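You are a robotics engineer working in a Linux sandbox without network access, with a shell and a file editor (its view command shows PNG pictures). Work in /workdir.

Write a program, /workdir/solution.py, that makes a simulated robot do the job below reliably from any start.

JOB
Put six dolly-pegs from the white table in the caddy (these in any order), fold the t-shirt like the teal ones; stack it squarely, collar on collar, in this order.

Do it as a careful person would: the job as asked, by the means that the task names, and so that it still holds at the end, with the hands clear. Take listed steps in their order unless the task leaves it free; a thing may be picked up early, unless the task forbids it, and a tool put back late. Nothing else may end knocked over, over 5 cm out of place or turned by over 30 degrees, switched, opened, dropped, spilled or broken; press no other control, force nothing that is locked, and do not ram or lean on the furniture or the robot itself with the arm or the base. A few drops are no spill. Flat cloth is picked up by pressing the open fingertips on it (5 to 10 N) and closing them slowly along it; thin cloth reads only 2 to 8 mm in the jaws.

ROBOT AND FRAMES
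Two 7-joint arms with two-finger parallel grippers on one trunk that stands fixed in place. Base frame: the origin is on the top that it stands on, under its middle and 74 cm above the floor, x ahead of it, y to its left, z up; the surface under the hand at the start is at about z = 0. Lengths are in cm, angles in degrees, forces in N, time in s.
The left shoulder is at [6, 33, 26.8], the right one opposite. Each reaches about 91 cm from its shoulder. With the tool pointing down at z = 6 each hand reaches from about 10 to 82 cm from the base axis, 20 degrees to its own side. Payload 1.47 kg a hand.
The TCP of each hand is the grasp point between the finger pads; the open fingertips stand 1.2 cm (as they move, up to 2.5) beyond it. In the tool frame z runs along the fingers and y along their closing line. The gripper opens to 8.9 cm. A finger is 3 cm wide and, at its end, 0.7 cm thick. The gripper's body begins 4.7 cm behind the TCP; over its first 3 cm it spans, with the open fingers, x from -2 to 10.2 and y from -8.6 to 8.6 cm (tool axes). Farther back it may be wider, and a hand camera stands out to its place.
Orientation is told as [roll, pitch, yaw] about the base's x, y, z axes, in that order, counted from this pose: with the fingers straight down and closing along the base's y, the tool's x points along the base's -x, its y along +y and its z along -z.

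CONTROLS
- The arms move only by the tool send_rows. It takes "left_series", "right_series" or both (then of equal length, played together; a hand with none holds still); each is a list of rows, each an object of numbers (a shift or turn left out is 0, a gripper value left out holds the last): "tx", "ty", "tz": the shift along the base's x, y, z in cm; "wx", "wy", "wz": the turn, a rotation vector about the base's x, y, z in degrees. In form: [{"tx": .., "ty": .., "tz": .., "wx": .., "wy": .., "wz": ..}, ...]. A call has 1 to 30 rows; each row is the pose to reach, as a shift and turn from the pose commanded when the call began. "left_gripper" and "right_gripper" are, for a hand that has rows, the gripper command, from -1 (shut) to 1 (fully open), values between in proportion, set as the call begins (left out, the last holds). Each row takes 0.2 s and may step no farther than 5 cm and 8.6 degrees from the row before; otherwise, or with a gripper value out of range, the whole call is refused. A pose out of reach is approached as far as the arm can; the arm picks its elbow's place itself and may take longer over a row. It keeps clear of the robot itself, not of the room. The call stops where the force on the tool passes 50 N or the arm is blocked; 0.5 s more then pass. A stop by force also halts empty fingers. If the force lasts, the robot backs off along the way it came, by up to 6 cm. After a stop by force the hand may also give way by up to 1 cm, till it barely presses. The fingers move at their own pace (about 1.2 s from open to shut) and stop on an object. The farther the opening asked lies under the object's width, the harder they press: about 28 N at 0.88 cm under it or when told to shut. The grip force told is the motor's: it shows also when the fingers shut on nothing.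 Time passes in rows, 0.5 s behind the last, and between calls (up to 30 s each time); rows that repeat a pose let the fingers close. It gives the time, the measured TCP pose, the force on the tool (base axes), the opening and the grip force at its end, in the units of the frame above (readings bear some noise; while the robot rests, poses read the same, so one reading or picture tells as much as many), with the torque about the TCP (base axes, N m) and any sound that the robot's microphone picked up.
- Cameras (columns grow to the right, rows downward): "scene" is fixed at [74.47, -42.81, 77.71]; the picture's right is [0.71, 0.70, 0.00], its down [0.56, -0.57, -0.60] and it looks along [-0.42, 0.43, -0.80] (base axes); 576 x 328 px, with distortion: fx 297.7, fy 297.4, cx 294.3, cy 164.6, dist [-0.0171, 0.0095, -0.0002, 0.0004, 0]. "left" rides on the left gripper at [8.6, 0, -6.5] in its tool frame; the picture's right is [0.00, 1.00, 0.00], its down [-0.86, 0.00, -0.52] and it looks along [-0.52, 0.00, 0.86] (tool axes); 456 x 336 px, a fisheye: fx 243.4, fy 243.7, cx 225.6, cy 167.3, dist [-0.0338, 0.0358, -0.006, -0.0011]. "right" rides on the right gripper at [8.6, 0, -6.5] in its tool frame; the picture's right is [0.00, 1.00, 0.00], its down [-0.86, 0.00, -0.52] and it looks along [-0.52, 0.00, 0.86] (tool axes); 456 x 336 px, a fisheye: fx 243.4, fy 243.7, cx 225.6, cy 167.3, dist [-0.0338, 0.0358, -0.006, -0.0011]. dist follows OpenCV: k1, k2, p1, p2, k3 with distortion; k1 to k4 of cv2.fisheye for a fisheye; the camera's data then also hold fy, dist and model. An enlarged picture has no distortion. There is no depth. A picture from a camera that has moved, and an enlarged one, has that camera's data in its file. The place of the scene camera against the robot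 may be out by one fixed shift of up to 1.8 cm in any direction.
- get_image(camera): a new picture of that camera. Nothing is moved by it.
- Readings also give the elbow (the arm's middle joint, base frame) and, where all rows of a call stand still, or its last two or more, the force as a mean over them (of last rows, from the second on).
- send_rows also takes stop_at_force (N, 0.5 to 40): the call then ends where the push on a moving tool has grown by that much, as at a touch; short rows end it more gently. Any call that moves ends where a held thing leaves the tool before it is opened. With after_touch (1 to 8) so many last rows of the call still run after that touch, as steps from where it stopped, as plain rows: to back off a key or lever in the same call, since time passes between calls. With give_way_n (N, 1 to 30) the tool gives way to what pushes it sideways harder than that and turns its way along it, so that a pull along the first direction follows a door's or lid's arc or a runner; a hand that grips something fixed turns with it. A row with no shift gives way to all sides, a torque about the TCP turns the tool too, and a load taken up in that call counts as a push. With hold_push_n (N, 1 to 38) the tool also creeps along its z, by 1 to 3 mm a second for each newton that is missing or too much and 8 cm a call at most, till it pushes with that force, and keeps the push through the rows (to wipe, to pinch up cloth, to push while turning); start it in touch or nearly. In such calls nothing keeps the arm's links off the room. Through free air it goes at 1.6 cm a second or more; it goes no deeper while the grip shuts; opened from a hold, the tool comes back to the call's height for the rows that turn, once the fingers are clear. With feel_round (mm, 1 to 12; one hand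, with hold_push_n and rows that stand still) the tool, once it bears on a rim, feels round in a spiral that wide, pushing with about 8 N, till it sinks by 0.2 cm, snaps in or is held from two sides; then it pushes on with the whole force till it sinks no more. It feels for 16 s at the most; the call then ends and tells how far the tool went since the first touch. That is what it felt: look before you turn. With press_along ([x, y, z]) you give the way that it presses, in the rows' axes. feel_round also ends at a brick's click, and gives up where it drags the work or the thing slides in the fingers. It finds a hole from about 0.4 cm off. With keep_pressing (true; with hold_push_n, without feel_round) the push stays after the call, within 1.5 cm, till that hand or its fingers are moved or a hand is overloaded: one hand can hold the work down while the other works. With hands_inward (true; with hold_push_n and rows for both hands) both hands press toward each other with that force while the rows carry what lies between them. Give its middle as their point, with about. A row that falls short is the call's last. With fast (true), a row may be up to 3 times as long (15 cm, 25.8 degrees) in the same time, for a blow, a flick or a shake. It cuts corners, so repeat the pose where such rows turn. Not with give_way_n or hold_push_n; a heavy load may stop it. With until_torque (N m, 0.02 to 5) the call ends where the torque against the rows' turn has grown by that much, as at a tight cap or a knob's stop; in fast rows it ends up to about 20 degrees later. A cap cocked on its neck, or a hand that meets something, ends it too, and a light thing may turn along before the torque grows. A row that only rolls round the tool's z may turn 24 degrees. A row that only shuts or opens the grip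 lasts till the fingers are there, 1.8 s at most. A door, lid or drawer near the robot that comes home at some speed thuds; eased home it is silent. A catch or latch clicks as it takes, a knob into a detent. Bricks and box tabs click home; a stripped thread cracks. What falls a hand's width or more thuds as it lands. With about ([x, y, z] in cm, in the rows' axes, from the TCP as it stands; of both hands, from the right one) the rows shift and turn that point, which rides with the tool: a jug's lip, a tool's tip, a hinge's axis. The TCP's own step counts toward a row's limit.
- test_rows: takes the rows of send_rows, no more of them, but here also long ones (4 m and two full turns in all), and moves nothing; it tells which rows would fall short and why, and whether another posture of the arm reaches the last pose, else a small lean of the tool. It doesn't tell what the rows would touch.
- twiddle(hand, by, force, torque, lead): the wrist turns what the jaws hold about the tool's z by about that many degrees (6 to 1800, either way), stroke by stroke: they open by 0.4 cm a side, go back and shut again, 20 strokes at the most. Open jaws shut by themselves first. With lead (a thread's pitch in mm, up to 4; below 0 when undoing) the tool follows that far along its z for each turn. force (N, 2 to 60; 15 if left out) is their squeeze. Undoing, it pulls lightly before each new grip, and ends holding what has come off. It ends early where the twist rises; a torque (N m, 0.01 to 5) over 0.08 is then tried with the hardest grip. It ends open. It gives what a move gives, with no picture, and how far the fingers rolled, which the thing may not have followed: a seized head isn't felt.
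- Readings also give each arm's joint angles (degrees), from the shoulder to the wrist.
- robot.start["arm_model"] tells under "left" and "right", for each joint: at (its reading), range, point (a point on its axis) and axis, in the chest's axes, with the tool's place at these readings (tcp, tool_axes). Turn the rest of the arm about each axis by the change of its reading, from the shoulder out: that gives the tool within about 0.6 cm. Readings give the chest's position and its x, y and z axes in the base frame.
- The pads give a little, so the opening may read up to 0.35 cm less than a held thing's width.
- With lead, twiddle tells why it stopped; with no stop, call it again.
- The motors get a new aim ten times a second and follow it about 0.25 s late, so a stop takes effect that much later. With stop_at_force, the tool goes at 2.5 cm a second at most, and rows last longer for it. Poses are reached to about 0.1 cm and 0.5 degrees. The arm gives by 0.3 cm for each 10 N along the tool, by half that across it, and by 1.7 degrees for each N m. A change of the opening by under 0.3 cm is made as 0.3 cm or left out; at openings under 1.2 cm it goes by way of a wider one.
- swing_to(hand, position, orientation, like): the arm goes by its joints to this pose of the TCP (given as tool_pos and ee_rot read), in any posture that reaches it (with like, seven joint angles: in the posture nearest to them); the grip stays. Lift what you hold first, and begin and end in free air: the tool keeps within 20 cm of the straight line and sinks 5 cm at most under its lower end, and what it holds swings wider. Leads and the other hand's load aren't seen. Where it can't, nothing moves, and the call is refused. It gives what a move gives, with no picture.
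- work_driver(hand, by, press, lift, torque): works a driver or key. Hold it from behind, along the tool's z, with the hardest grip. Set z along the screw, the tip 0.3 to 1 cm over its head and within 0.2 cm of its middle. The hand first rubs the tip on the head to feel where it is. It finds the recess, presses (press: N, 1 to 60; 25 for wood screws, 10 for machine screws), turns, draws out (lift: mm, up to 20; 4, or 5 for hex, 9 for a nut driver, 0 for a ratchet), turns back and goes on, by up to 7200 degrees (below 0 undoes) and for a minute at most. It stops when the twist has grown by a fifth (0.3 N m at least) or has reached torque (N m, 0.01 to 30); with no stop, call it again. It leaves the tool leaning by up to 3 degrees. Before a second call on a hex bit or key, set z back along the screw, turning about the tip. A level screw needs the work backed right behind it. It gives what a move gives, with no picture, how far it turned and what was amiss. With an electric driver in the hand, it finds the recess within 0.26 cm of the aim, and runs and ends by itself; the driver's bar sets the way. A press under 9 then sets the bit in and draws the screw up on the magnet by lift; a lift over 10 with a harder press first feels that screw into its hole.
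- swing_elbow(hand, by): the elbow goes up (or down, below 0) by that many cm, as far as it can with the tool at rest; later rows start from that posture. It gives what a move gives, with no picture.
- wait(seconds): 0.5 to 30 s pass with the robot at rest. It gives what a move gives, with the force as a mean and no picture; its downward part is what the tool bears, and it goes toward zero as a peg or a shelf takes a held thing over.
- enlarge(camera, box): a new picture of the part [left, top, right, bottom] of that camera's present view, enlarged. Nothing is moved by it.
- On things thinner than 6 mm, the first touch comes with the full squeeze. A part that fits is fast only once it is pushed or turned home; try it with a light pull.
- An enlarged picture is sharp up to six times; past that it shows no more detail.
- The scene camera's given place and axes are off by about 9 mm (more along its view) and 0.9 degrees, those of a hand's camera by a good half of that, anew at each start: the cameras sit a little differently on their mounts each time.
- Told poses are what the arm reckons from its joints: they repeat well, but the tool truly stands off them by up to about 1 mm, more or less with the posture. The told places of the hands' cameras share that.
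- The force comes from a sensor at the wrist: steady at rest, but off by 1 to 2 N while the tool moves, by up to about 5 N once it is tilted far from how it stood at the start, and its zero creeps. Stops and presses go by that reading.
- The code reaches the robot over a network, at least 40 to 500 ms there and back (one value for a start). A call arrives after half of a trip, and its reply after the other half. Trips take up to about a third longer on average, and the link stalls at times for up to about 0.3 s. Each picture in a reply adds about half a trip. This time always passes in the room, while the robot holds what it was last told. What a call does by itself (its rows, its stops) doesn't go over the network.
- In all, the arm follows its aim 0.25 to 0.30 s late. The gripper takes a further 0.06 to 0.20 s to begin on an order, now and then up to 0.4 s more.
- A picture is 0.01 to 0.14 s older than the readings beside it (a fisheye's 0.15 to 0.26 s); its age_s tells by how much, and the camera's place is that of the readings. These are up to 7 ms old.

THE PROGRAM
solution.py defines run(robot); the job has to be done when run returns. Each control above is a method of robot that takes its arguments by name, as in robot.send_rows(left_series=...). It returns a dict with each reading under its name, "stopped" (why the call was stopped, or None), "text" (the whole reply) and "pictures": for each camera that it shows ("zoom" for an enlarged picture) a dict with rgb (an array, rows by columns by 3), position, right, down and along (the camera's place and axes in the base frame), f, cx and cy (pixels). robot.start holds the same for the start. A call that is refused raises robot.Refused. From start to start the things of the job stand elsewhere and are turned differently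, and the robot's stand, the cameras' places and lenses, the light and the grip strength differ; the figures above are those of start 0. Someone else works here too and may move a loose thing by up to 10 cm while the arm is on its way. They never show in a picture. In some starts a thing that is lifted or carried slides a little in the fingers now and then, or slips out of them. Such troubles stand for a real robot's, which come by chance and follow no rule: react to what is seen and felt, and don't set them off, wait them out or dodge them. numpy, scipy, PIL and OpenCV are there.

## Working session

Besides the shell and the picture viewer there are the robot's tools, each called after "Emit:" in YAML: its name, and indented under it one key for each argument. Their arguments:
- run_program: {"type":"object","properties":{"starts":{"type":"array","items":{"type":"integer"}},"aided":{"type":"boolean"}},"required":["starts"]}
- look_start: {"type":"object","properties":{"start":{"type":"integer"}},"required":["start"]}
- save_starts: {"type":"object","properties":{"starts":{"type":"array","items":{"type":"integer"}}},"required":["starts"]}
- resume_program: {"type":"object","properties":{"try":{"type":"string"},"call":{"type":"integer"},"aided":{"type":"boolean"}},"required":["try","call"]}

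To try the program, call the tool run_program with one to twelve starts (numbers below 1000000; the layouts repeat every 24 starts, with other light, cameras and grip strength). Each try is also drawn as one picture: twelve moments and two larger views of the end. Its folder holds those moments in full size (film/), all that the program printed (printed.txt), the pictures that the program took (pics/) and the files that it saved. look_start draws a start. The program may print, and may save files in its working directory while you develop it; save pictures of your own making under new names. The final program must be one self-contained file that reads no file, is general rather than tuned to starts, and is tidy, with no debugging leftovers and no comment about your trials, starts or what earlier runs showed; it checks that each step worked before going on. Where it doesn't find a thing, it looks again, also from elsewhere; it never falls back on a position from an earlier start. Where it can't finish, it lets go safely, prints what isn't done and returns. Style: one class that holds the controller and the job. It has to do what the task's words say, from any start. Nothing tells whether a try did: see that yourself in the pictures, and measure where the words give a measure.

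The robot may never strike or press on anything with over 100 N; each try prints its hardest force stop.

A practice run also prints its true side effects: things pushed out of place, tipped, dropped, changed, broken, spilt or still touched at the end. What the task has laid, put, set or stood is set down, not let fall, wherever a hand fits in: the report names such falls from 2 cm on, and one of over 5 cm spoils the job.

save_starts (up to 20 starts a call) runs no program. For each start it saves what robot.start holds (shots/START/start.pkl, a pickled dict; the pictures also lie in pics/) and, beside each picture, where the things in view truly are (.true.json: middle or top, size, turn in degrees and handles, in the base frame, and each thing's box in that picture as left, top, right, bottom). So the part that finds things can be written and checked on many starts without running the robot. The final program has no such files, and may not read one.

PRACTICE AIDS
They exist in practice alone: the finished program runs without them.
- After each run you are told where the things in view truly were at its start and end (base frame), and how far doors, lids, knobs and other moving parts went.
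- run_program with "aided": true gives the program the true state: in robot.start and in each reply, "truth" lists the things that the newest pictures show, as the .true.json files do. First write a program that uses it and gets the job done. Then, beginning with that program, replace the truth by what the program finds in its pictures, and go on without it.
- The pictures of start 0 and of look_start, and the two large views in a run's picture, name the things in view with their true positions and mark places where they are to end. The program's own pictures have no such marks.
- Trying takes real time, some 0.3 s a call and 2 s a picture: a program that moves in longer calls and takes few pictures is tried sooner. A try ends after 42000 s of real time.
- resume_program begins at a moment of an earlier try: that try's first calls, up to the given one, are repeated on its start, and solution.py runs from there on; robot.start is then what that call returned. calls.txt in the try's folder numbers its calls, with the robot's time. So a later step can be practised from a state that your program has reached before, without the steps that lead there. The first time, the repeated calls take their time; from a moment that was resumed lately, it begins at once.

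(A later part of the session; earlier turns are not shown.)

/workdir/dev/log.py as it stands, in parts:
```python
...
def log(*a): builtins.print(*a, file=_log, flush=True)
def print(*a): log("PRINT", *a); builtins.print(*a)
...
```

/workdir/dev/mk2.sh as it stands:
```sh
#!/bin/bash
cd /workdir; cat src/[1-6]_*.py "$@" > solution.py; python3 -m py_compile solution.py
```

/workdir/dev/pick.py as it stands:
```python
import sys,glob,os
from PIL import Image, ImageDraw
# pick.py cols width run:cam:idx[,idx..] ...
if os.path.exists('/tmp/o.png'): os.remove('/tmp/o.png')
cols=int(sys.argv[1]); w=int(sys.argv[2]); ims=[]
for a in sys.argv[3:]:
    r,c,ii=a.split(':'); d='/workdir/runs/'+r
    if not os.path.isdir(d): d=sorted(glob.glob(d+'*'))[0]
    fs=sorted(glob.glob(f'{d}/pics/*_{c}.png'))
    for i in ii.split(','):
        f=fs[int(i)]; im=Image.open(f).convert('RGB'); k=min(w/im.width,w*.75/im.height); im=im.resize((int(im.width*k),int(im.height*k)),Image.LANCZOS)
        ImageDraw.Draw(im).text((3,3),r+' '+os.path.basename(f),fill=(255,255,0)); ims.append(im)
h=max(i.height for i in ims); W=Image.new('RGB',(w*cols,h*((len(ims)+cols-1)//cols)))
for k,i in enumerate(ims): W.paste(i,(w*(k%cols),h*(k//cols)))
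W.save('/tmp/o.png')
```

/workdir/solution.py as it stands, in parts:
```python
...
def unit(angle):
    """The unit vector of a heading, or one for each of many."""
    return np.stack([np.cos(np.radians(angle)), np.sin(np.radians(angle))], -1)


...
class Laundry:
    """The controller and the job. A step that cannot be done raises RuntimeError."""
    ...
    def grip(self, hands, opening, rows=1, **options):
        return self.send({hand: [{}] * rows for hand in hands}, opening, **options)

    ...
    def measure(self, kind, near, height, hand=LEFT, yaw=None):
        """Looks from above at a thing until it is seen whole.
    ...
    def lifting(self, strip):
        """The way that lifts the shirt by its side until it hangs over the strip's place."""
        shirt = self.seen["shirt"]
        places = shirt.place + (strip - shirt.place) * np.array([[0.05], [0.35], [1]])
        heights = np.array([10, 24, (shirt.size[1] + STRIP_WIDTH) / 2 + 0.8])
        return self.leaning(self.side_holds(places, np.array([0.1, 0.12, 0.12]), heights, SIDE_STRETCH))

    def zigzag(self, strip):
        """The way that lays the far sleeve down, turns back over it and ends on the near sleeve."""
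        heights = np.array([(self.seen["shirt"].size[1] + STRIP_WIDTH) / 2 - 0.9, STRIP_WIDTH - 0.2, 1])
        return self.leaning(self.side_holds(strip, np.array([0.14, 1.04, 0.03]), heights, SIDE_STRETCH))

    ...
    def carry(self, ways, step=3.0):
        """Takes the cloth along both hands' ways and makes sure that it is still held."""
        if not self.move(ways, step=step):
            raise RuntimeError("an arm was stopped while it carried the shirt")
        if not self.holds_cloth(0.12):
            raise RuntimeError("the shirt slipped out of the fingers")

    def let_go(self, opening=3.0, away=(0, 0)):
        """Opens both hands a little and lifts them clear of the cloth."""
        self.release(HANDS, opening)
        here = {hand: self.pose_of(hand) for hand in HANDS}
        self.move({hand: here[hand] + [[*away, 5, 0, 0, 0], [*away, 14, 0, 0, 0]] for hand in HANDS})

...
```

```bash
cd /workdir; awk '$2>355 && $2<383' runs/032_start93/calls.txt; cat dev/var.py | head -40; cat > dev/x4.py <<'E'
def run(robot):
    J = Laundry(robot); J.side = 1
    J.seen['shirt'] = SimpleNamespace(place=np.array([31.19, -6.11, 0.0]), size=np.array([44.65, 51.38]))
    strip = np.array([33.2, -9.1, 10.0]); J.holding.update(HANDS)
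    J.carry(J.lifting(strip))
    for i in range(16):
        r = robot.get_image(camera='left'); log('t', r.get('clock'))
        time.sleep(0.15)
    J.grip(HANDS, 0)
    J.carry(J.zigzag(strip), step=1.5)
    J.let_go(away=J.side * unit(strip[2] + 90))
    J.measure("strip", strip, 50, yaw=strip[2] + 90)
E
bash dev/mk2.sh dev/log.py dev/x4.py; tail -3 solution.py
```

```text
196 356.4 s send_rows
197 362.4 s send_rows
198 363.8 s send_rows
199 367.7 s send_rows
200 368.9 s send_rows
201 375.7 s send_rows
202 376.9 s send_rows
203 378.5 s send_rows
204 380.3 s send_rows
205 382.0 s send_rows
_KEYS = {0: [45.97, 5.41], 1: [46.2, -2.58], 2: [45.23, 9.5], 3: [45.88, 5.79], 4: [45.86, 6.17], 5: [45.8, 6.58], 6: [38.99, 3.98], 7: [45.68, 7.28], 8: [38.53, 6.58], 9: [46.1, 3.78], 10: [45.79, 6.73], 11: [49.15, 1.13], 12: [46.06, 4.26], 13: [51.79, 2.43], 14: [46.19, 2.71], 15: [50.56, 6.54], 16: [53.78, 2.99], 17: [49.72, -0.87], 18: [54.22, 1.76], 19: [46.26, 1.84], 20: [45.4, 9.07], 21: [46.19, -2.78], 22: [45.87, 5.81], 23: [46.28, -0.8]}
def zoom(J, centre, half):
    p = J.robot.start['pictures']['scene']
    d = np.array(centre) - p['position']; z = d @ p['along']; u, v = p['f'] * (d @ p['right']) / z + p['cx'], p['f'] * (d @ p['down']) / z + p['cy']; h = min(p['f'] * half / z, 150)
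    u, v = np.clip(u, h, 575 - h), np.clip(v, h * .6, 327 - h * .6)
    J.robot.enlarge(camera='scene', box=[int(u - h), int(v - h * .6), int(u + h), int(v + h * .6)]); J.npic += 1; log('  pic zoom', J.npic); log('zoomview', J.npic)
_lay = Laundry.laying
_carry2 = Laundry.carry
def _c2(self, ways, *a, **k):
    if 'strip' in self.seen and ways[LEFT][0, 2] > 20 and ways[LEFT][-1, 2] < 10:
        c = (ways[LEFT][0, :3] + ways[RIGHT][0, :3]) / 2; zoom(self, [c[0], c[1], 15], 24)
    _carry2(self, ways, *a, **k)
Laundry.carry = _c2
def _work(self):
    layout = min(_KEYS, key=lambda k: np.linalg.norm(np.subtract(_KEYS[k], self.robot.start['left_tool_pos'][:2])))
    v = VARIANTS.get(layout, {}); globals().update(v); log('variant', layout, v)
    self.survey(); self.measure("caddy", self.search("caddy", RIGHT).centre, 34, RIGHT); self.table_marks += [p.centre for p in self.pegs] + [np.array([55., -25])]
    self.attempt("folding", self.fold_sides, self.fetch_pile, self.fold_onto_pile)
Laundry.work = _work
    J.carry(J.zigzag(strip), step=1.5)
    J.let_go(away=J.side * unit(strip[2] + 90))
    J.measure("strip", strip, 50, yaw=strip[2] + 90)
```

Emit:
resume_program:
  try: "032_start93"
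  call: 198

```text
start 93: the program ran to its end; ended at 397 s after 26 calls; force stops 0; side effects: none; picture: runs/033_start93/film.png
truly, at the start (base frame, cm): dolly-peg middle [41.3, -52.0, 0.8], turned 40.0 degrees; caddy top [33.3, -38.5, 0.4], turned 101.0 degrees; dolly-peg middle [-0.1, -51.0, 0.8], turned -63.0 degrees; dolly-peg middle [19.8, -61.7, 0.8], turned 40.0 degrees; dolly-peg middle [5.4, -64.2, 0.8], turned -4.0 degrees; dolly-peg middle [50.3, -55.3, 0.8], turned -89.0 degrees; dolly-peg middle [22.6, -54.1, 0.8], turned -73.0 degrees; small orange t-shirt middle [30.4, -6.0, 0.2], its own corners (two of the hem, then the upper outer ends) [[53.5, -22.7, 0.2], [53.5, 10.6, 0.2], [18.9, 19.2, 0.3], [18.9, -31.2, 0.3]], the middle of its top edge [10.1, -6.0, 0.2], 100% lying open; caddy middle [33.3, -38.5, 2.5], turned 101.0 degrees
truly, at the end (base frame, cm): dolly-peg middle [33.5, -38.6, 1.2], turned 102.0 degrees; caddy top [33.3, -38.5, 0.4], turned 101.0 degrees; dolly-peg middle [32.7, -35.5, 1.2], turned 99.0 degrees; dolly-peg middle [33.8, -41.9, 1.2], turned -79.0 degrees; dolly-peg middle [33.0, -38.9, 2.8], turned 9.0 degrees; dolly-peg middle [30.2, -39.3, 2.8], turned -168.0 degrees; dolly-peg middle [36.3, -38.1, 2.8], turned 12.0 degrees; small orange t-shirt middle [32.6, -8.8, 0.7], its own corners (two of the hem, then the upper outer ends) [[54.9, -6.7, 0.2], [54.9, -4.0, 0.2], [22.4, -15.7, 0.5], [22.3, -7.7, 0.1]], the middle of its top edge [12.8, -11.5, 0.2], 51% lying open; caddy middle [33.3, -38.5, 2.5], turned 101.0 degrees
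```

```bash
cd /workdir; grep -E "^t |^measure" runs/033_start93/log.txt | tr '\n' ' ' | cut -c1-600; ls runs/033_start93/pics/*left.png | wc -l; python3 dev/pick.py 4 400 033_start93:left:-17,-16,-15,-14,-13,-12,-8,-2; python3 - <<'E'
import glob,numpy as np
from PIL import Image
for f in sorted(glob.glob('/workdir/runs/033_start93/pics/*left.png'))[-17:-1]:
    a=np.array(Image.open(f).convert('RGB')).astype(float); m=(a[...,0]>1.25*a[...,1])&(a[...,0]>1.7*a[...,2])&(a[...,0]>50); m[:,:130]=0; m[:,330:]=0; m[200:]=0
    y,x=np.nonzero(m); print(f[-14:],len(x),x.mean().round(1),y.mean().round(1))
E
```

```text
t None t None t None t None t None t None t None t None t None t None t None t None t None t None t None t None measure ['strip', [33.2, -9.1, 10.0], 50] -> {'area': 751.12, 'whole': 1.0, 'centre': [34.16, -8.67], 'place': [33.89, -8.95, 10.4], 'size': [44.58, 17.83], 'waist': 17.7}  
17
s/239_left.png 2878 206.3 153.1
s/240_left.png 2857 205.5 152.3
s/241_left.png 2895 206.3 153.2
s/242_left.png 2904 206.1 153.0
s/243_left.png 2886 206.3 153.0
s/244_left.png 2882 206.3 153.4
s/245_left.png 2876 206.1 152.8
s/246_left.png 2888 206.2 153.1
s/247_left.png 2893 206.4 153.6
s/248_left.png 2886 206.3 153.2
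s/249_left.png 2902 206.3 153.3
s/250_left.png 2895 206.2 152.9
s/251_left.png 2851 206.0 152.5
s/252_left.png 2910 206.1 153.1
s/253_left.png 2887 206.1 153.0
s/254_left.png 2883 206.4 153.7
```

View /tmp/o.png

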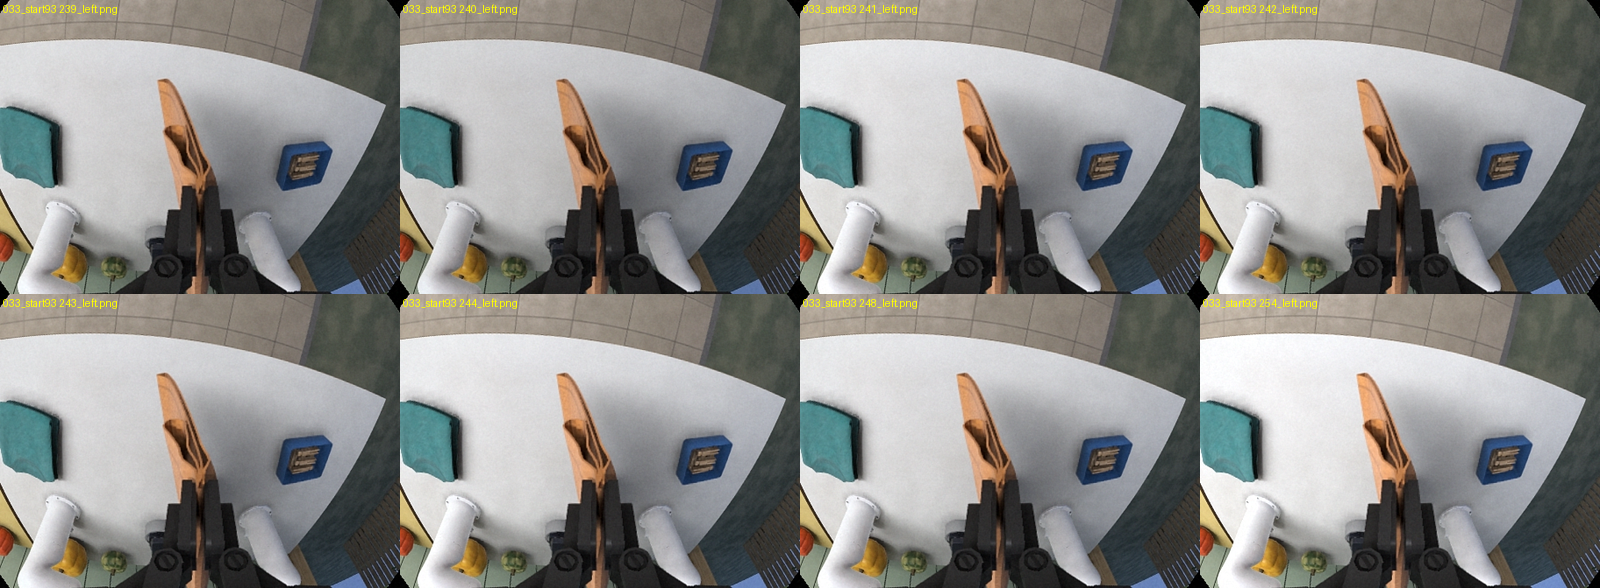

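```bash
cd /workdir; cat > dev/x4.py <<'E'
def run(robot):
    J = Laundry(robot); J.side = 1
    J.seen['shirt'] = SimpleNamespace(place=np.array([31.19, -6.11, 0.0]), size=np.array([44.65, 51.38]))
    strip = np.array([33.2, -9.1, 10.0]); J.holding.update(HANDS)
    J.carry(J.lifting(strip))
    W = J.zigzag(strip)
    for i in range(7):
        J.carry({h: W[h][i:i+1] for h in HANDS}, step=1.5)
        robot.get_image(camera='right'); robot.get_image(camera='left')
    J.let_go(away=J.side * unit(strip[2] + 90))
    J.measure("strip", strip, 50, yaw=strip[2] + 90)
E
bash dev/mk2.sh dev/log.py dev/x4.py; tail -3 solution.py
```

```text
        robot.get_image(camera='right'); robot.get_image(camera='left')
    J.let_go(away=J.side * unit(strip[2] + 90))
    J.measure("strip", strip, 50, yaw=strip[2] + 90)
```

Emit:
resume_program:
  try: "032_start93"
  call: 198

```text
start 93: the program ran to its end; ended at 399 s after 28 calls; force stops 0; side effects: none; picture: runs/034_start93/film.png
truly, at the start (base frame, cm): dolly-peg middle [41.3, -52.0, 0.8], turned 40.0 degrees; caddy top [33.3, -38.5, 0.4], turned 101.0 degrees; dolly-peg middle [-0.1, -51.0, 0.8], turned -63.0 degrees; dolly-peg middle [19.8, -61.7, 0.8], turned 40.0 degrees; dolly-peg middle [5.4, -64.2, 0.8], turned -4.0 degrees; dolly-peg middle [50.3, -55.3, 0.8], turned -89.0 degrees; dolly-peg middle [22.6, -54.1, 0.8], turned -73.0 degrees; small orange t-shirt middle [30.4, -6.0, 0.2], its own corners (two of the hem, then the upper outer ends) [[53.5, -22.7, 0.2], [53.5, 10.6, 0.2], [18.9, 19.2, 0.3], [18.9, -31.2, 0.3]], the middle of its top edge [10.1, -6.0, 0.2], 100% lying open; caddy middle [33.3, -38.5, 2.5], turned 101.0 degrees
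truly, at the end (base frame, cm): dolly-peg middle [33.5, -38.6, 1.2], turned 102.0 degrees; caddy top [33.3, -38.5, 0.4], turned 101.0 degrees; dolly-peg middle [32.7, -35.5, 1.2], turned 99.0 degrees; dolly-peg middle [33.8, -41.9, 1.2], turned -79.0 degrees; dolly-peg middle [33.0, -38.9, 2.8], turned 9.0 degrees; dolly-peg middle [30.2, -39.3, 2.8], turned -168.0 degrees; dolly-peg middle [36.3, -38.1, 2.8], turned 12.0 degrees; small orange t-shirt middle [32.5, -8.4, 0.8], its own corners (two of the hem, then the upper outer ends) [[55.2, -6.0, 0.2], [54.8, -4.0, 0.2], [22.4, -14.7, 0.7], [22.5, -6.4, 0.1]], the middle of its top edge [12.8, -11.8, 0.2], 49% lying open; caddy middle [33.3, -38.5, 2.5], turned 101.0 degrees
```

```bash
cd /workdir; grep -E "^measure" runs/034_start93/log.txt; python3 dev/pick.py 5 380 034_start93:right:-7,-6,-5,-4,-3,-2,-1 034_start93:left:-8,-7,-6,-5,-4,-3,-2,-1
```

```text
measure ['strip', [33.2, -9.1, 10.0], 50] -> {'area': 727.15, 'whole': 1.0, 'centre': [34.2, -8.4], 'place': [33.62, -8.64, 10.51], 'size': [44.8, 17.17], 'waist': 17.14} 
```

View /tmp/o.png

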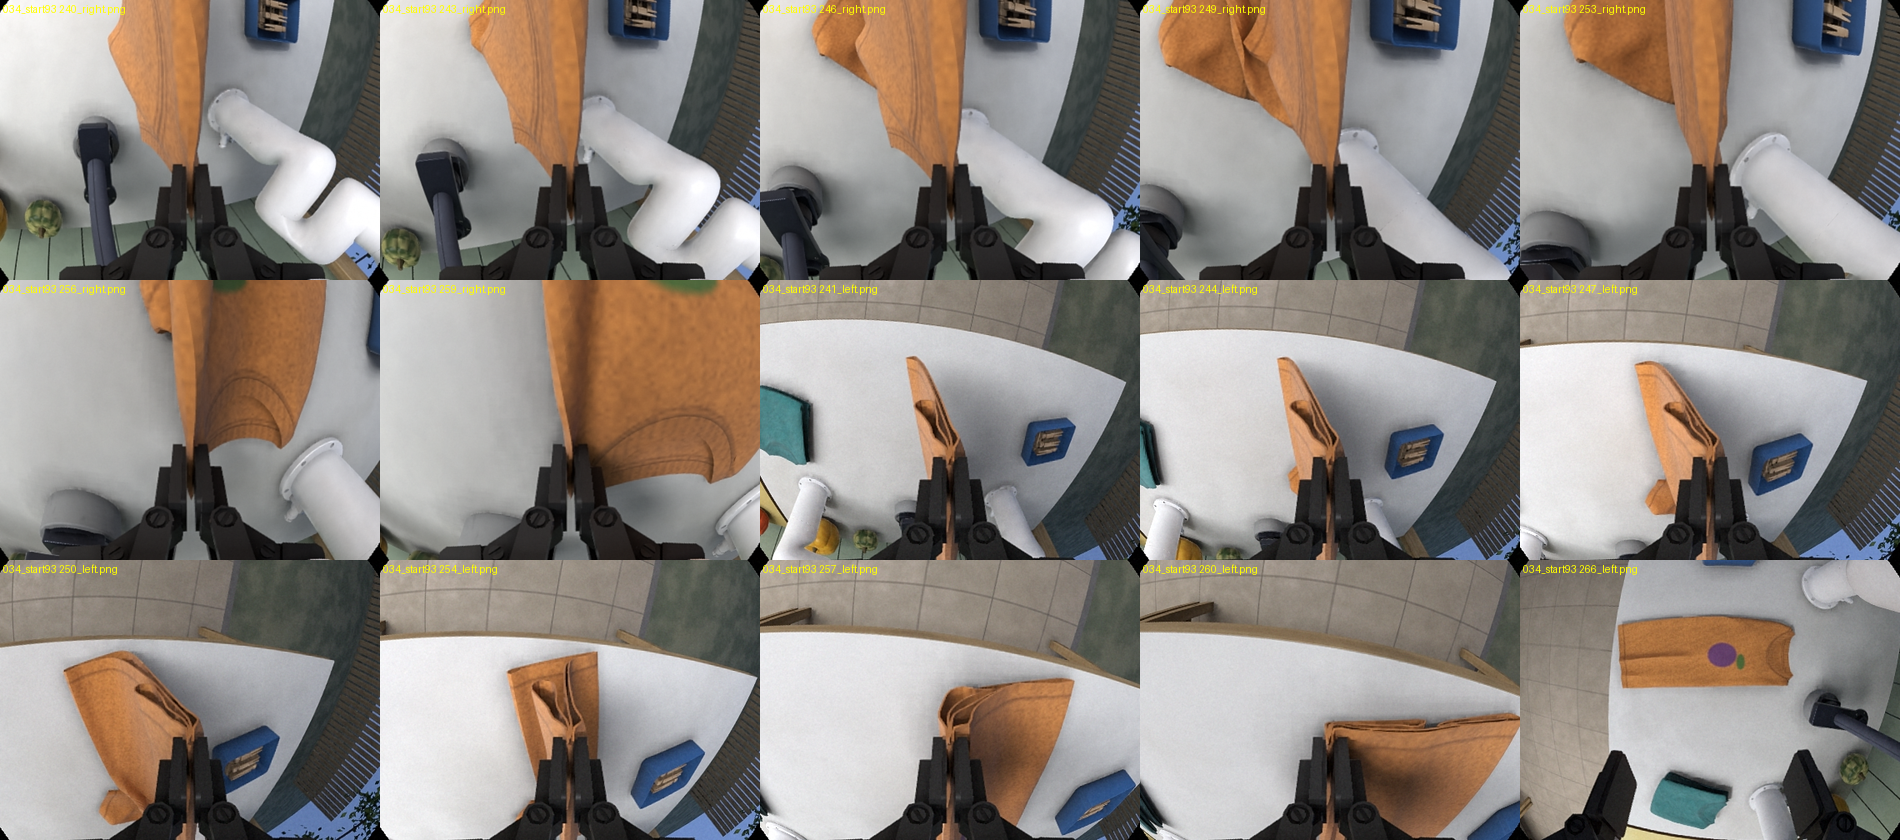

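```bash
cd /workdir; bash dev/mk2.sh; grep -n "log\b\|open(\|sideview\|import" solution.py; wc solution.py; md5sum solution.py; cp solution.py dev/clean_035.py
```

```text
14:from contextlib import suppress
15:from itertools import chain, product
16:from types import SimpleNamespace
18:import cv2
19:import numpy as np
20:from scipy.optimize import least_squares
21:from scipy.spatial import ConvexHull, cKDTree
22:from scipy.spatial.transform import Rotation
347:        tone = np.log((rgb + 4) / (white + 4))
 1096  6484 56480 solution.py
8a46b7ed341ccc6fd351ddae17bcc033  solution.py
```

Emit:
run_program:
  starts: [120,121,124,128,130,132,134,135,136,140,141,142]

```text
start 120: the program ran to its end; ended at 540 s after 250 calls; force stops 0; side effects: none; picture: runs/035_start120/film.png
truly, at the start (base frame, cm): dolly-peg middle [61.3, -26.0, 0.8], turned -85.0 degrees; caddy top [47.9, -12.6, 0.4], turned -35.0 degrees; dolly-peg middle [26.6, -22.9, 0.8], turned -155.0 degrees; dolly-peg middle [18.4, -21.4, 0.8], turned 49.0 degrees; dolly-peg middle [44.2, -29.1, 0.8], turned -132.0 degrees; dolly-peg middle [61.1, -18.4, 0.8], turned -173.0 degrees; dolly-peg middle [8.2, 7.7, 0.8], turned 14.0 degrees; small orange t-shirt middle [40.4, 24.0, 0.2], its own corners (two of the hem, then the upper outer ends) [[63.5, 7.3, 0.2], [63.6, 40.6, 0.2], [28.9, 49.2, 0.3], [28.9, -1.2, 0.3]], the middle of its top edge [20.1, 24.0, 0.2], 100% lying open; caddy middle [47.9, -12.6, 2.5], turned -35.0 degrees
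truly, at the end (base frame, cm): dolly-peg middle [47.9, -13.2, 1.2], turned 144.0 degrees; caddy top [47.9, -12.6, 0.4], turned -35.0 degrees; dolly-peg middle [45.5, -10.8, 1.2], turned -35.0 degrees; dolly-peg middle [50.4, -14.6, 1.2], turned -36.0 degrees; dolly-peg middle [48.2, -12.6, 2.8], turned -126.0 degrees; dolly-peg middle [46.0, -15.2, 2.8], turned 55.0 degrees; dolly-peg middle [49.6, -10.2, 2.8], turned -125.0 degrees; small orange t-shirt middle [45.5, 62.0, 5.6], its own corners (two of the hem, then the upper outer ends) [[35.9, 60.8, 6.0], [36.7, 66.7, 5.0], [40.1, 60.0, 5.0], [42.4, 68.3, 5.7]], the middle of its top edge [34.8, 63.8, 4.3], 26% lying open; folded teal t-shirt middle [43.9, 61.9, 3.1], turned 79.0 degrees; folded teal t-shirt middle [42.6, 61.7, 1.0], turned 82.0 degrees

start 121: the program ran to its end; ended at 471 s after 267 calls; force stops 0; side effects: none; picture: runs/035_start121/film.png
truly, at the start (base frame, cm): dolly-peg middle [24.4, -37.5, 0.8], turned 129.0 degrees; caddy top [29.8, -21.9, 0.4], turned -87.0 degrees; dolly-peg middle [48.0, -25.6, 0.8], turned -155.0 degrees; dolly-peg middle [67.2, -26.4, 0.8], turned 165.0 degrees; dolly-peg middle [56.4, -40.4, 0.8], turned 94.0 degrees; dolly-peg middle [53.3, -32.8, 0.8], turned -90.0 degrees; dolly-peg middle [63.0, -14.9, 0.8], turned -48.0 degrees; small orange t-shirt middle [46.5, 16.4, 0.2], its own corners (two of the hem, then the upper outer ends) [[68.8, -1.4, 0.2], [70.5, 31.9, 0.2], [36.3, 42.2, 0.3], [33.8, -8.2, 0.3]], the middle of its top edge [26.2, 17.5, 0.2], 100% lying open; caddy middle [29.8, -21.9, 2.5], turned -87.0 degrees
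truly, at the end (base frame, cm): dolly-peg middle [29.7, -21.5, 1.2], turned 95.0 degrees; caddy top [29.8, -21.9, 0.4], turned -87.0 degrees; dolly-peg middle [29.1, -18.9, 1.2], turned 93.0 degrees; dolly-peg middle [29.9, -24.9, 1.2], turned 93.0 degrees; dolly-peg middle [29.9, -22.0, 2.8], turned -178.0 degrees; dolly-peg middle [26.7, -22.0, 2.8], turned 2.0 degrees; dolly-peg middle [32.8, -22.3, 2.8], turned -177.0 degrees; small orange t-shirt middle [37.9, 57.4, 5.5], its own corners (two of the hem, then the upper outer ends) [[31.0, 51.2, 5.2], [28.6, 57.4, 4.8], [34.6, 53.4, 5.0], [30.4, 59.1, 6.7]], the middle of its top edge [28.1, 51.0, 4.3], 28% lying open; folded teal t-shirt middle [36.7, 57.0, 3.1], turned 115.0 degrees; folded teal t-shirt middle [36.1, 56.1, 1.0], turned 117.0 degrees

start 124: the program ran to its end; ended at 500 s after 261 calls; force stops 0; side effects: none; picture: runs/035_start124/film.png
truly, at the start (base frame, cm): dolly-peg middle [52.6, -33.0, 0.8], turned 123.0 degrees; caddy top [12.6, -12.8, 0.4], turned 169.0 degrees; dolly-peg middle [38.9, -29.3, 0.8], turned -18.0 degrees; dolly-peg middle [25.6, -20.9, 0.8], turned -9.0 degrees; dolly-peg middle [61.1, -11.1, 0.8], turned 41.0 degrees; dolly-peg middle [61.6, -35.4, 0.8], turned 165.0 degrees; dolly-peg middle [68.7, -22.1, 0.8], turned 17.0 degrees; small orange t-shirt middle [47.2, 19.4, 0.2], its own corners (two of the hem, then the upper outer ends) [[70.6, 3.1, 0.2], [70.0, 36.4, 0.2], [35.3, 44.4, 0.3], [36.2, -6.0, 0.3]], the middle of its top edge [26.9, 19.0, 0.2], 100% lying open; caddy middle [12.6, -12.8, 2.5], turned 169.0 degrees
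truly, at the end (base frame, cm): dolly-peg middle [12.2, -12.6, 1.2], turned -11.0 degrees; caddy top [12.6, -12.8, 0.4], turned 169.0 degrees; dolly-peg middle [15.4, -13.5, 1.2], turned -76.0 degrees; dolly-peg middle [9.4, -12.3, 1.2], turned 169.0 degrees; dolly-peg middle [12.5, -13.3, 2.8], turned 107.0 degrees; dolly-peg middle [11.5, -10.1, 2.8], turned 109.0 degrees; dolly-peg middle [13.4, -15.8, 2.8], turned 109.0 degrees; small orange t-shirt middle [52.8, 59.9, 5.5], its own corners (two of the hem, then the upper outer ends) [[43.6, 59.1, 5.2], [45.8, 64.8, 5.6], [47.0, 59.7, 5.0], [48.8, 66.6, 6.3]], the middle of its top edge [41.1, 61.4, 4.3], 27% lying open; folded teal t-shirt middle [51.7, 59.9, 3.1], turned 75.0 degrees; folded teal t-shirt middle [50.3, 59.7, 1.0], turned 77.0 degrees

start 128: the program ran to its end; ended at 504 s after 264 calls; force stops 0; side effects: none; picture: runs/035_start128/film.png
truly, at the start (base frame, cm): dolly-peg middle [20.5, -27.6, 0.8], turned -44.0 degrees; caddy top [1.9, -16.1, 0.4], turned -110.0 degrees; dolly-peg middle [51.7, -4.3, 0.8], turned -145.0 degrees; dolly-peg middle [61.6, -24.9, 0.8], turned -94.0 degrees; dolly-peg middle [41.3, -19.5, 0.8], turned 151.0 degrees; dolly-peg middle [26.9, -19.2, 0.8], turned -93.0 degrees; dolly-peg middle [50.1, -31.5, 0.8], turned 56.0 degrees; small orange t-shirt middle [42.2, 23.9, 0.2], its own corners (two of the hem, then the upper outer ends) [[66.0, 8.2, 0.2], [64.6, 41.5, 0.2], [29.6, 48.6, 0.3], [31.8, -1.8, 0.3]], the middle of its top edge [21.9, 23.0, 0.2], 100% lying open
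truly, at the end (base frame, cm): caddy top [1.8, -16.1, 0.4], turned -110.0 degrees; dolly-peg middle [0.4, -18.8, 1.2], turned 69.0 degrees; dolly-peg middle [1.6, -16.0, 2.8], turned -21.0 degrees; dolly-peg middle [4.5, -17.1, 2.8], turned -21.0 degrees; dolly-peg middle [-1.3, -15.2, 2.8], turned 159.0 degrees; small orange t-shirt middle [37.3, 63.7, 5.5], its own corners (two of the hem, then the upper outer ends) [[29.5, 58.5, 5.3], [27.6, 63.6, 4.8], [33.9, 59.4, 5.9], [30.5, 67.1, 5.8]], the middle of its top edge [26.6, 59.4, 4.3], 27% lying open; folded teal t-shirt middle [36.1, 62.6, 3.1], turned 108.0 degrees; folded teal t-shirt middle [35.3, 61.3, 1.0], turned 108.0 degrees

start 130: the program ran to its end; ended at 448 s after 239 calls; force stops 0; side effects: none; picture: runs/035_start130/film.png
truly, at the start (base frame, cm): dolly-peg middle [40.8, -10.0, 0.8], turned -34.0 degrees; caddy top [17.8, -8.4, 0.4], turned -75.0 degrees; dolly-peg middle [59.5, -23.7, 0.8], turned 148.0 degrees; dolly-peg middle [53.3, -4.9, 0.8], turned -108.0 degrees; dolly-peg middle [32.3, -21.9, 0.8], turned -50.0 degrees; dolly-peg middle [52.8, -14.9, 0.8], turned 158.0 degrees; dolly-peg middle [44.9, -26.9, 0.8], turned -92.0 degrees; small orange t-shirt middle [40.4, 25.0, 0.2], its own corners (two of the hem, then the upper outer ends) [[63.7, 8.6, 0.2], [63.3, 41.9, 0.2], [28.6, 50.1, 0.3], [29.3, -0.4, 0.3]], the middle of its top edge [20.1, 24.7, 0.2], 100% lying open; caddy middle [17.8, -8.4, 2.5], turned -75.0 degrees
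truly, at the end (base frame, cm): dolly-peg middle [17.7, -8.7, 1.2], turned -75.0 degrees; caddy top [17.8, -8.4, 0.4], turned -75.0 degrees; dolly-peg middle [16.5, -5.6, 1.2], turned 104.0 degrees; dolly-peg middle [18.0, -8.6, 2.8], turned 15.0 degrees; dolly-peg middle [14.7, -9.2, 2.8], turned 15.0 degrees; dolly-peg middle [20.7, -7.9, 2.8], turned -164.0 degrees; small orange t-shirt middle [37.6, 63.7, 5.5], its own corners (two of the hem, then the upper outer ends) [[28.5, 61.5, 5.5], [29.8, 66.6, 6.2], [33.3, 59.5, 5.3], [31.3, 68.2, 6.9]], the middle of its top edge [26.5, 63.1, 4.5], 26% lying open; folded teal t-shirt middle [36.1, 63.5, 3.1], turned 93.0 degrees; folded teal t-shirt middle [34.8, 61.8, 1.0], turned 96.0 degrees

start 132: the program ran to its end; ended at 464 s after 236 calls; force stops 0; side effects: none; picture: runs/035_start132/film.png
truly, at the start (base frame, cm): dolly-peg middle [42.7, -28.9, 0.8], turned -60.0 degrees; caddy top [27.9, -27.7, 0.4], turned -163.0 degrees; dolly-peg middle [65.0, -37.6, 0.8], turned 141.0 degrees; dolly-peg middle [60.0, -23.9, 0.8], turned -4.0 degrees; dolly-peg middle [14.9, -6.2, 0.8], turned 157.0 degrees; dolly-peg middle [51.6, -21.7, 0.8], turned 78.0 degrees; dolly-peg middle [65.5, -9.4, 0.8], turned 85.0 degrees; small orange t-shirt middle [45.4, 19.0, 0.2], its own corners (two of the hem, then the upper outer ends) [[68.5, 2.3, 0.2], [68.6, 35.6, 0.2], [33.9, 44.2, 0.3], [33.9, -6.2, 0.3]], the middle of its top edge [25.1, 19.0, 0.2], 100% lying open; caddy middle [27.9, -27.7, 2.5], turned -163.0 degrees
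truly, at the end (base frame, cm): dolly-peg middle [28.2, -27.9, 1.2], turned 107.0 degrees; caddy top [28.0, -27.8, 0.4], turned -163.0 degrees; dolly-peg middle [27.1, -25.2, 1.2], turned 106.0 degrees; dolly-peg middle [28.9, -30.5, 1.2], turned -75.0 degrees; dolly-peg middle [27.7, -27.6, 2.8], turned -13.0 degrees; dolly-peg middle [24.9, -27.0, 2.8], turned 167.0 degrees; dolly-peg middle [31.0, -28.5, 2.8], turned 166.0 degrees; small orange t-shirt middle [58.5, 54.7, 5.5], its own corners (two of the hem, then the upper outer ends) [[49.5, 53.5, 5.3], [51.1, 57.6, 5.8], [53.0, 51.4, 5.0], [53.9, 60.6, 6.2]], the middle of its top edge [47.4, 54.6, 4.3], 26% lying open; folded teal t-shirt middle [57.4, 54.7, 3.1], turned 88.0 degrees; folded teal t-shirt middle [56.4, 54.4, 1.0], turned 88.0 degrees; caddy middle [28.0, -27.8, 2.5], turned -163.0 degrees

start 134: the program ran to its end; ended at 567 s after 264 calls; force stops 0; side effects: none; picture: runs/035_start134/film.png
truly, at the start (base frame, cm): dolly-peg middle [30.7, -17.8, 0.8], turned 121.0 degrees; caddy top [14.5, -15.3, 0.4], turned -172.0 degrees; dolly-peg middle [18.7, -29.9, 0.8], turned 99.0 degrees; dolly-peg middle [56.1, -34.5, 0.8], turned 176.0 degrees; dolly-peg middle [52.1, -20.4, 0.8], turned 152.0 degrees; dolly-peg middle [38.7, -37.1, 0.8], turned -164.0 degrees; dolly-peg middle [52.4, -37.4, 0.8], turned 4.0 degrees; small orange t-shirt middle [34.5, 16.0, 0.2], its own corners (two of the hem, then the upper outer ends) [[58.6, 0.7, 0.2], [56.7, 33.9, 0.2], [21.6, 40.5, 0.3], [24.5, -9.9, 0.3]], the middle of its top edge [14.2, 14.8, 0.2], 100% lying open
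truly, at the end (base frame, cm): dolly-peg middle [14.8, -15.3, 1.2], turned -172.0 degrees; caddy top [14.5, -15.3, 0.4], turned -172.0 degrees; dolly-peg middle [11.4, -15.9, 1.2], turned -172.0 degrees; dolly-peg middle [17.5, -14.9, 1.2], turned -172.0 degrees; dolly-peg middle [14.4, -15.0, 2.8], turned 98.0 degrees; dolly-peg middle [14.8, -18.4, 2.8], turned 98.0 degrees; dolly-peg middle [14.1, -12.3, 2.8], turned 98.0 degrees; small orange t-shirt middle [33.9, 62.6, 5.5], its own corners (two of the hem, then the upper outer ends) [[24.3, 59.7, 5.0], [24.3, 64.8, 5.0], [29.3, 59.6, 5.0], [29.6, 69.0, 6.3]], the middle of its top edge [22.5, 62.8, 4.3], 26% lying open; folded teal t-shirt middle [32.2, 62.2, 3.1], turned 89.0 degrees; folded teal t-shirt middle [30.8, 60.7, 1.0], turned 93.0 degrees

start 135: the program ran to its end; ended at 510 s after 269 calls; force stops 0; side effects: none; picture: runs/035_start135/film.png
truly, at the start (base frame, cm): dolly-peg middle [60.3, -28.8, 0.8], turned -86.0 degrees; caddy top [32.2, -15.2, 0.4], turned 87.0 degrees; dolly-peg middle [54.8, -4.5, 0.8], turned -20.0 degrees; dolly-peg middle [20.7, -38.3, 0.8], turned 157.0 degrees; dolly-peg middle [46.1, -23.2, 0.8], turned 0.0 degrees; dolly-peg middle [53.1, -34.3, 0.8], turned 9.0 degrees; dolly-peg middle [34.8, -40.2, 0.8], turned 81.0 degrees; small orange t-shirt middle [45.4, 19.0, 0.2], its own corners (two of the hem, then the upper outer ends) [[68.5, 2.3, 0.2], [68.6, 35.6, 0.2], [33.9, 44.2, 0.3], [33.9, -6.2, 0.3]], the middle of its top edge [25.1, 19.0, 0.2], 100% lying open; caddy middle [32.2, -15.2, 2.5], turned 87.0 degrees
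truly, at the end (base frame, cm): dolly-peg middle [32.2, -15.0, 1.2], turned -93.0 degrees; caddy top [32.2, -15.3, 0.4], turned 87.0 degrees; dolly-peg middle [32.3, -18.4, 1.2], turned 87.0 degrees; dolly-peg middle [32.5, -12.2, 1.2], turned -93.0 degrees; dolly-peg middle [32.0, -15.3, 2.8], turned 21.0 degrees; dolly-peg middle [35.3, -15.7, 2.8], turned 177.0 degrees; dolly-peg middle [29.2, -15.1, 2.8], turned -3.0 degrees; small orange t-shirt middle [46.7, 57.0, 5.5], its own corners (two of the hem, then the upper outer ends) [[39.2, 55.4, 6.0], [40.3, 63.9, 5.4], [38.8, 57.0, 4.8], [44.4, 64.1, 6.6]], the middle of its top edge [35.7, 59.8, 4.3], 28% lying open; folded teal t-shirt middle [45.4, 57.2, 3.1], turned 69.0 degrees; folded teal t-shirt middle [44.6, 57.4, 1.0], turned 70.0 degrees

start 136: the program ran to its end; ended at 445 s after 256 calls; force stops 0; side effects: none; picture: runs/035_start136/film.png
truly, at the start (base frame, cm): dolly-peg middle [56.9, -24.2, 0.8], turned 98.0 degrees; caddy top [23.0, -33.0, 0.4], turned 109.0 degrees; dolly-peg middle [20.4, -16.8, 0.8], turned -105.0 degrees; dolly-peg middle [53.0, -35.4, 0.8], turned -29.0 degrees; dolly-peg middle [41.6, -23.9, 0.8], turned -161.0 degrees; dolly-peg middle [68.4, -10.6, 0.8], turned -127.0 degrees; dolly-peg middle [68.7, -27.3, 0.8], turned 36.0 degrees; small orange t-shirt middle [39.7, 18.6, 0.2], its own corners (two of the hem, then the upper outer ends) [[63.2, 2.5, 0.2], [62.5, 35.7, 0.2], [27.7, 43.5, 0.3], [28.8, -6.9, 0.3]], the middle of its top edge [19.4, 18.1, 0.2], 100% lying open; caddy middle [23.0, -33.0, 2.5], turned 109.0 degrees
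truly, at the end (base frame, cm): dolly-peg middle [22.9, -33.2, 1.2], turned -70.0 degrees; caddy top [23.0, -33.1, 0.4], turned 109.0 degrees; dolly-peg middle [21.8, -30.2, 1.2], turned -72.0 degrees; dolly-peg middle [23.8, -36.0, 1.2], turned 110.0 degrees; dolly-peg middle [22.8, -33.2, 2.8], turned -130.0 degrees; dolly-peg middle [24.8, -30.8, 2.8], turned 50.0 degrees; dolly-peg middle [20.9, -35.3, 2.8], turned -130.0 degrees; small orange t-shirt middle [47.0, 60.3, 5.5], its own corners (two of the hem, then the upper outer ends) [[39.8, 54.0, 5.3], [37.3, 58.6, 5.0], [44.3, 54.2, 5.4], [40.2, 64.4, 6.3]], the middle of its top edge [36.3, 56.4, 4.4], 26% lying open; folded teal t-shirt middle [45.7, 59.6, 3.1], turned 110.0 degrees; folded teal t-shirt middle [45.2, 58.5, 1.0], turned 110.0 degrees; caddy middle [23.0, -33.1, 2.5], turned 109.0 degrees

start 140: the program ran to its end; ended at 429 s after 238 calls; force stops 0; side effects: none; picture: runs/035_start140/film.png
truly, at the start (base frame, cm): dolly-peg middle [52.2, -31.2, 0.8], turned 91.0 degrees; caddy top [38.7, -16.1, 0.4], turned -179.0 degrees; dolly-peg middle [8.9, -11.1, 0.8], turned 172.0 degrees; dolly-peg middle [53.3, -23.1, 0.8], turned -115.0 degrees; dolly-peg middle [65.6, -23.0, 0.8], turned -111.0 degrees; dolly-peg middle [52.5, -36.3, 0.8], turned 114.0 degrees; dolly-peg middle [63.6, -6.8, 0.8], turned 24.0 degrees; small orange t-shirt middle [45.4, 19.0, 0.2], its own corners (two of the hem, then the upper outer ends) [[68.5, 2.3, 0.2], [68.6, 35.6, 0.2], [33.9, 44.2, 0.3], [33.9, -6.2, 0.3]], the middle of its top edge [25.1, 19.0, 0.2], 100% lying open; caddy middle [38.7, -16.1, 2.5], turned -179.0 degrees
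truly, at the end (base frame, cm): dolly-peg middle [39.0, -16.1, 1.2], turned -179.0 degrees; caddy top [38.7, -16.1, 0.4], turned -179.0 degrees; dolly-peg middle [35.7, -15.8, 1.2], turned 2.0 degrees; dolly-peg middle [41.8, -15.8, 1.2], turned -179.0 degrees; dolly-peg middle [38.9, -15.8, 2.8], turned -89.0 degrees; dolly-peg middle [38.8, -19.1, 2.8], turned 91.0 degrees; dolly-peg middle [38.9, -13.0, 2.8], turned -89.0 degrees; small orange t-shirt middle [50.1, 58.5, 5.5], its own corners (two of the hem, then the upper outer ends) [[41.8, 56.1, 5.6], [40.9, 62.2, 4.7], [45.0, 56.3, 5.4], [45.9, 64.7, 5.6]], the middle of its top edge [38.3, 56.8, 4.3], 27% lying open; folded teal t-shirt middle [48.7, 58.5, 3.1], turned 89.0 degrees; folded teal t-shirt middle [47.3, 57.3, 1.0], turned 91.0 degrees

start 141: the program ran to its end; ended at 437 s after 254 calls; force stops 0; side effects: none; picture: runs/035_start141/film.png
truly, at the start (base frame, cm): dolly-peg middle [41.3, -52.0, 0.8], turned 40.0 degrees; caddy top [33.3, -38.5, 0.4], turned 101.0 degrees; dolly-peg middle [-0.1, -51.0, 0.8], turned -63.0 degrees; dolly-peg middle [19.8, -61.7, 0.8], turned 40.0 degrees; dolly-peg middle [5.4, -64.2, 0.8], turned -4.0 degrees; dolly-peg middle [50.3, -55.3, 0.8], turned -89.0 degrees; dolly-peg middle [22.6, -54.1, 0.8], turned -73.0 degrees; small orange t-shirt middle [30.4, -6.0, 0.2], its own corners (two of the hem, then the upper outer ends) [[53.5, -22.7, 0.2], [53.5, 10.6, 0.2], [18.9, 19.2, 0.3], [18.9, -31.2, 0.3]], the middle of its top edge [10.1, -6.0, 0.2], 100% lying open; caddy middle [33.3, -38.5, 2.5], turned 101.0 degrees
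truly, at the end (base frame, cm): dolly-peg middle [33.6, -39.0, 1.2], turned -79.0 degrees; caddy top [33.3, -38.5, 0.4], turned 101.0 degrees; dolly-peg middle [32.9, -35.4, 1.2], turned 101.0 degrees; dolly-peg middle [33.8, -41.8, 1.2], turned -80.0 degrees; dolly-peg middle [33.3, -38.7, 2.8], turned 11.0 degrees; dolly-peg middle [30.1, -39.1, 2.8], turned -170.0 degrees; dolly-peg middle [36.3, -37.9, 2.8], turned 11.0 degrees; small orange t-shirt middle [33.7, 36.4, 5.6], its own corners (two of the hem, then the upper outer ends) [[23.7, 32.9, 5.4], [27.2, 41.4, 5.3], [26.4, 31.6, 6.8], [29.6, 40.3, 5.0]], the middle of its top edge [22.0, 37.7, 4.4], 29% lying open; folded teal t-shirt middle [32.3, 36.5, 3.1], turned 77.0 degrees; caddy middle [33.3, -38.5, 2.5], turned 101.0 degrees; folded teal t-shirt middle [31.0, 36.7, 1.0], turned 79.0 degrees

start 142: the program ran to its end; ended at 471 s after 248 calls; force stops 0; side effects: none; picture: runs/035_start142/film.png
truly, at the start (base frame, cm): dolly-peg middle [61.6, -20.7, 0.8], turned 16.0 degrees; caddy top [10.9, -16.5, 0.4], turned 69.0 degrees; dolly-peg middle [61.7, -3.6, 0.8], turned 131.0 degrees; dolly-peg middle [47.0, -25.8, 0.8], turned 92.0 degrees; dolly-peg middle [49.7, -31.1, 0.8], turned -77.0 degrees; dolly-peg middle [35.7, -24.0, 0.8], turned 72.0 degrees; dolly-peg middle [63.0, -35.9, 0.8], turned 4.0 degrees; small orange t-shirt middle [39.8, 20.6, 0.2], its own corners (two of the hem, then the upper outer ends) [[63.4, 4.5, 0.2], [62.5, 37.8, 0.2], [27.7, 45.5, 0.3], [29.0, -4.9, 0.3]], the middle of its top edge [19.5, 20.0, 0.2], 100% lying open
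truly, at the end (base frame, cm): dolly-peg middle [10.8, -16.4, 1.2], turned 159.0 degrees; caddy top [10.9, -16.5, 0.4], turned 69.0 degrees; dolly-peg middle [13.4, -17.4, 1.2], turned -21.0 degrees; dolly-peg middle [10.6, -16.3, 2.8], turned 38.0 degrees; dolly-peg middle [8.4, -18.3, 2.8], turned -142.0 degrees; dolly-peg middle [13.3, -14.7, 2.8], turned -142.0 degrees; small orange t-shirt middle [48.0, 62.4, 5.5], its own corners (two of the hem, then the upper outer ends) [[37.8, 61.7, 5.1], [40.2, 68.1, 4.9], [42.2, 59.2, 5.1], [44.8, 69.4, 6.5]], the middle of its top edge [36.8, 64.7, 4.3], 26% lying open; folded teal t-shirt middle [46.6, 62.6, 3.1], turned 76.0 degrees; folded teal t-shirt middle [45.4, 63.0, 1.0], turned 78.0 degrees
```

```bash
cd /workdir; OPENBLAS_NUM_THREADS=1 python3 dev/neat2.py 035 120 121 124 128 130 132 134 135 136 140 141 142
```

```text
120 pile [21.6 17.9] packet [22.2 18.2] edges collar,fold [0.  0.8] sides [0.1 0.3] turn 0.5 
121 pile [21.5 17.6] packet [22.8 18.5] edges collar,fold [1.1 0.9] sides [1.4 0.1] turn 6.5 
124 pile [21.5 17.9] packet [23.2 19.1] edges collar,fold [1.4 0.7] sides [1.2 0.5] turn 5.6 
128 pile [21.6 18. ] packet [22.5 19.5] edges collar,fold [0.6 0.6] sides [0.  1.6] turn 1.6 
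130 pile [21.3 17.7] packet [22.4 18.3] edges collar,fold [0.5 0.8] sides [ 0.8 -0. ] turn 2.3 
132 pile [21.2 17.6] packet [22.5 18.2] edges collar,fold [1.  0.8] sides [0.5 0.4] turn 2.6 
134 pile [20.6 17.2] packet [21.5 17.3] edges collar,fold [0.2 1. ] sides [-0.2  0.5] turn -0.7 
135 pile [21.  17.5] packet [22.7 18.8] edges collar,fold [0.5 1.6] sides [1.3 0.3] turn 3.9 
136 pile [21.6 17.8] packet [22.8 17.9] edges collar,fold [0.3 1.2] sides [0.1 0.2] turn 1.7 
140 pile [21.5 17.9] packet [23.3 19.2] edges collar,fold [1.4 1. ] sides [1.1 0.3] turn 5.5 
141 pile [21.1 17.7] packet [22.8 19.8] edges collar,fold [1.2 0.9] sides [0.8 1.3] turn 3.7 
142 pile [21.2 17.7] packet [22.8 18. ] edges collar,fold [0.6 1.2] sides [0.5 0.3] turn 2.9 
```

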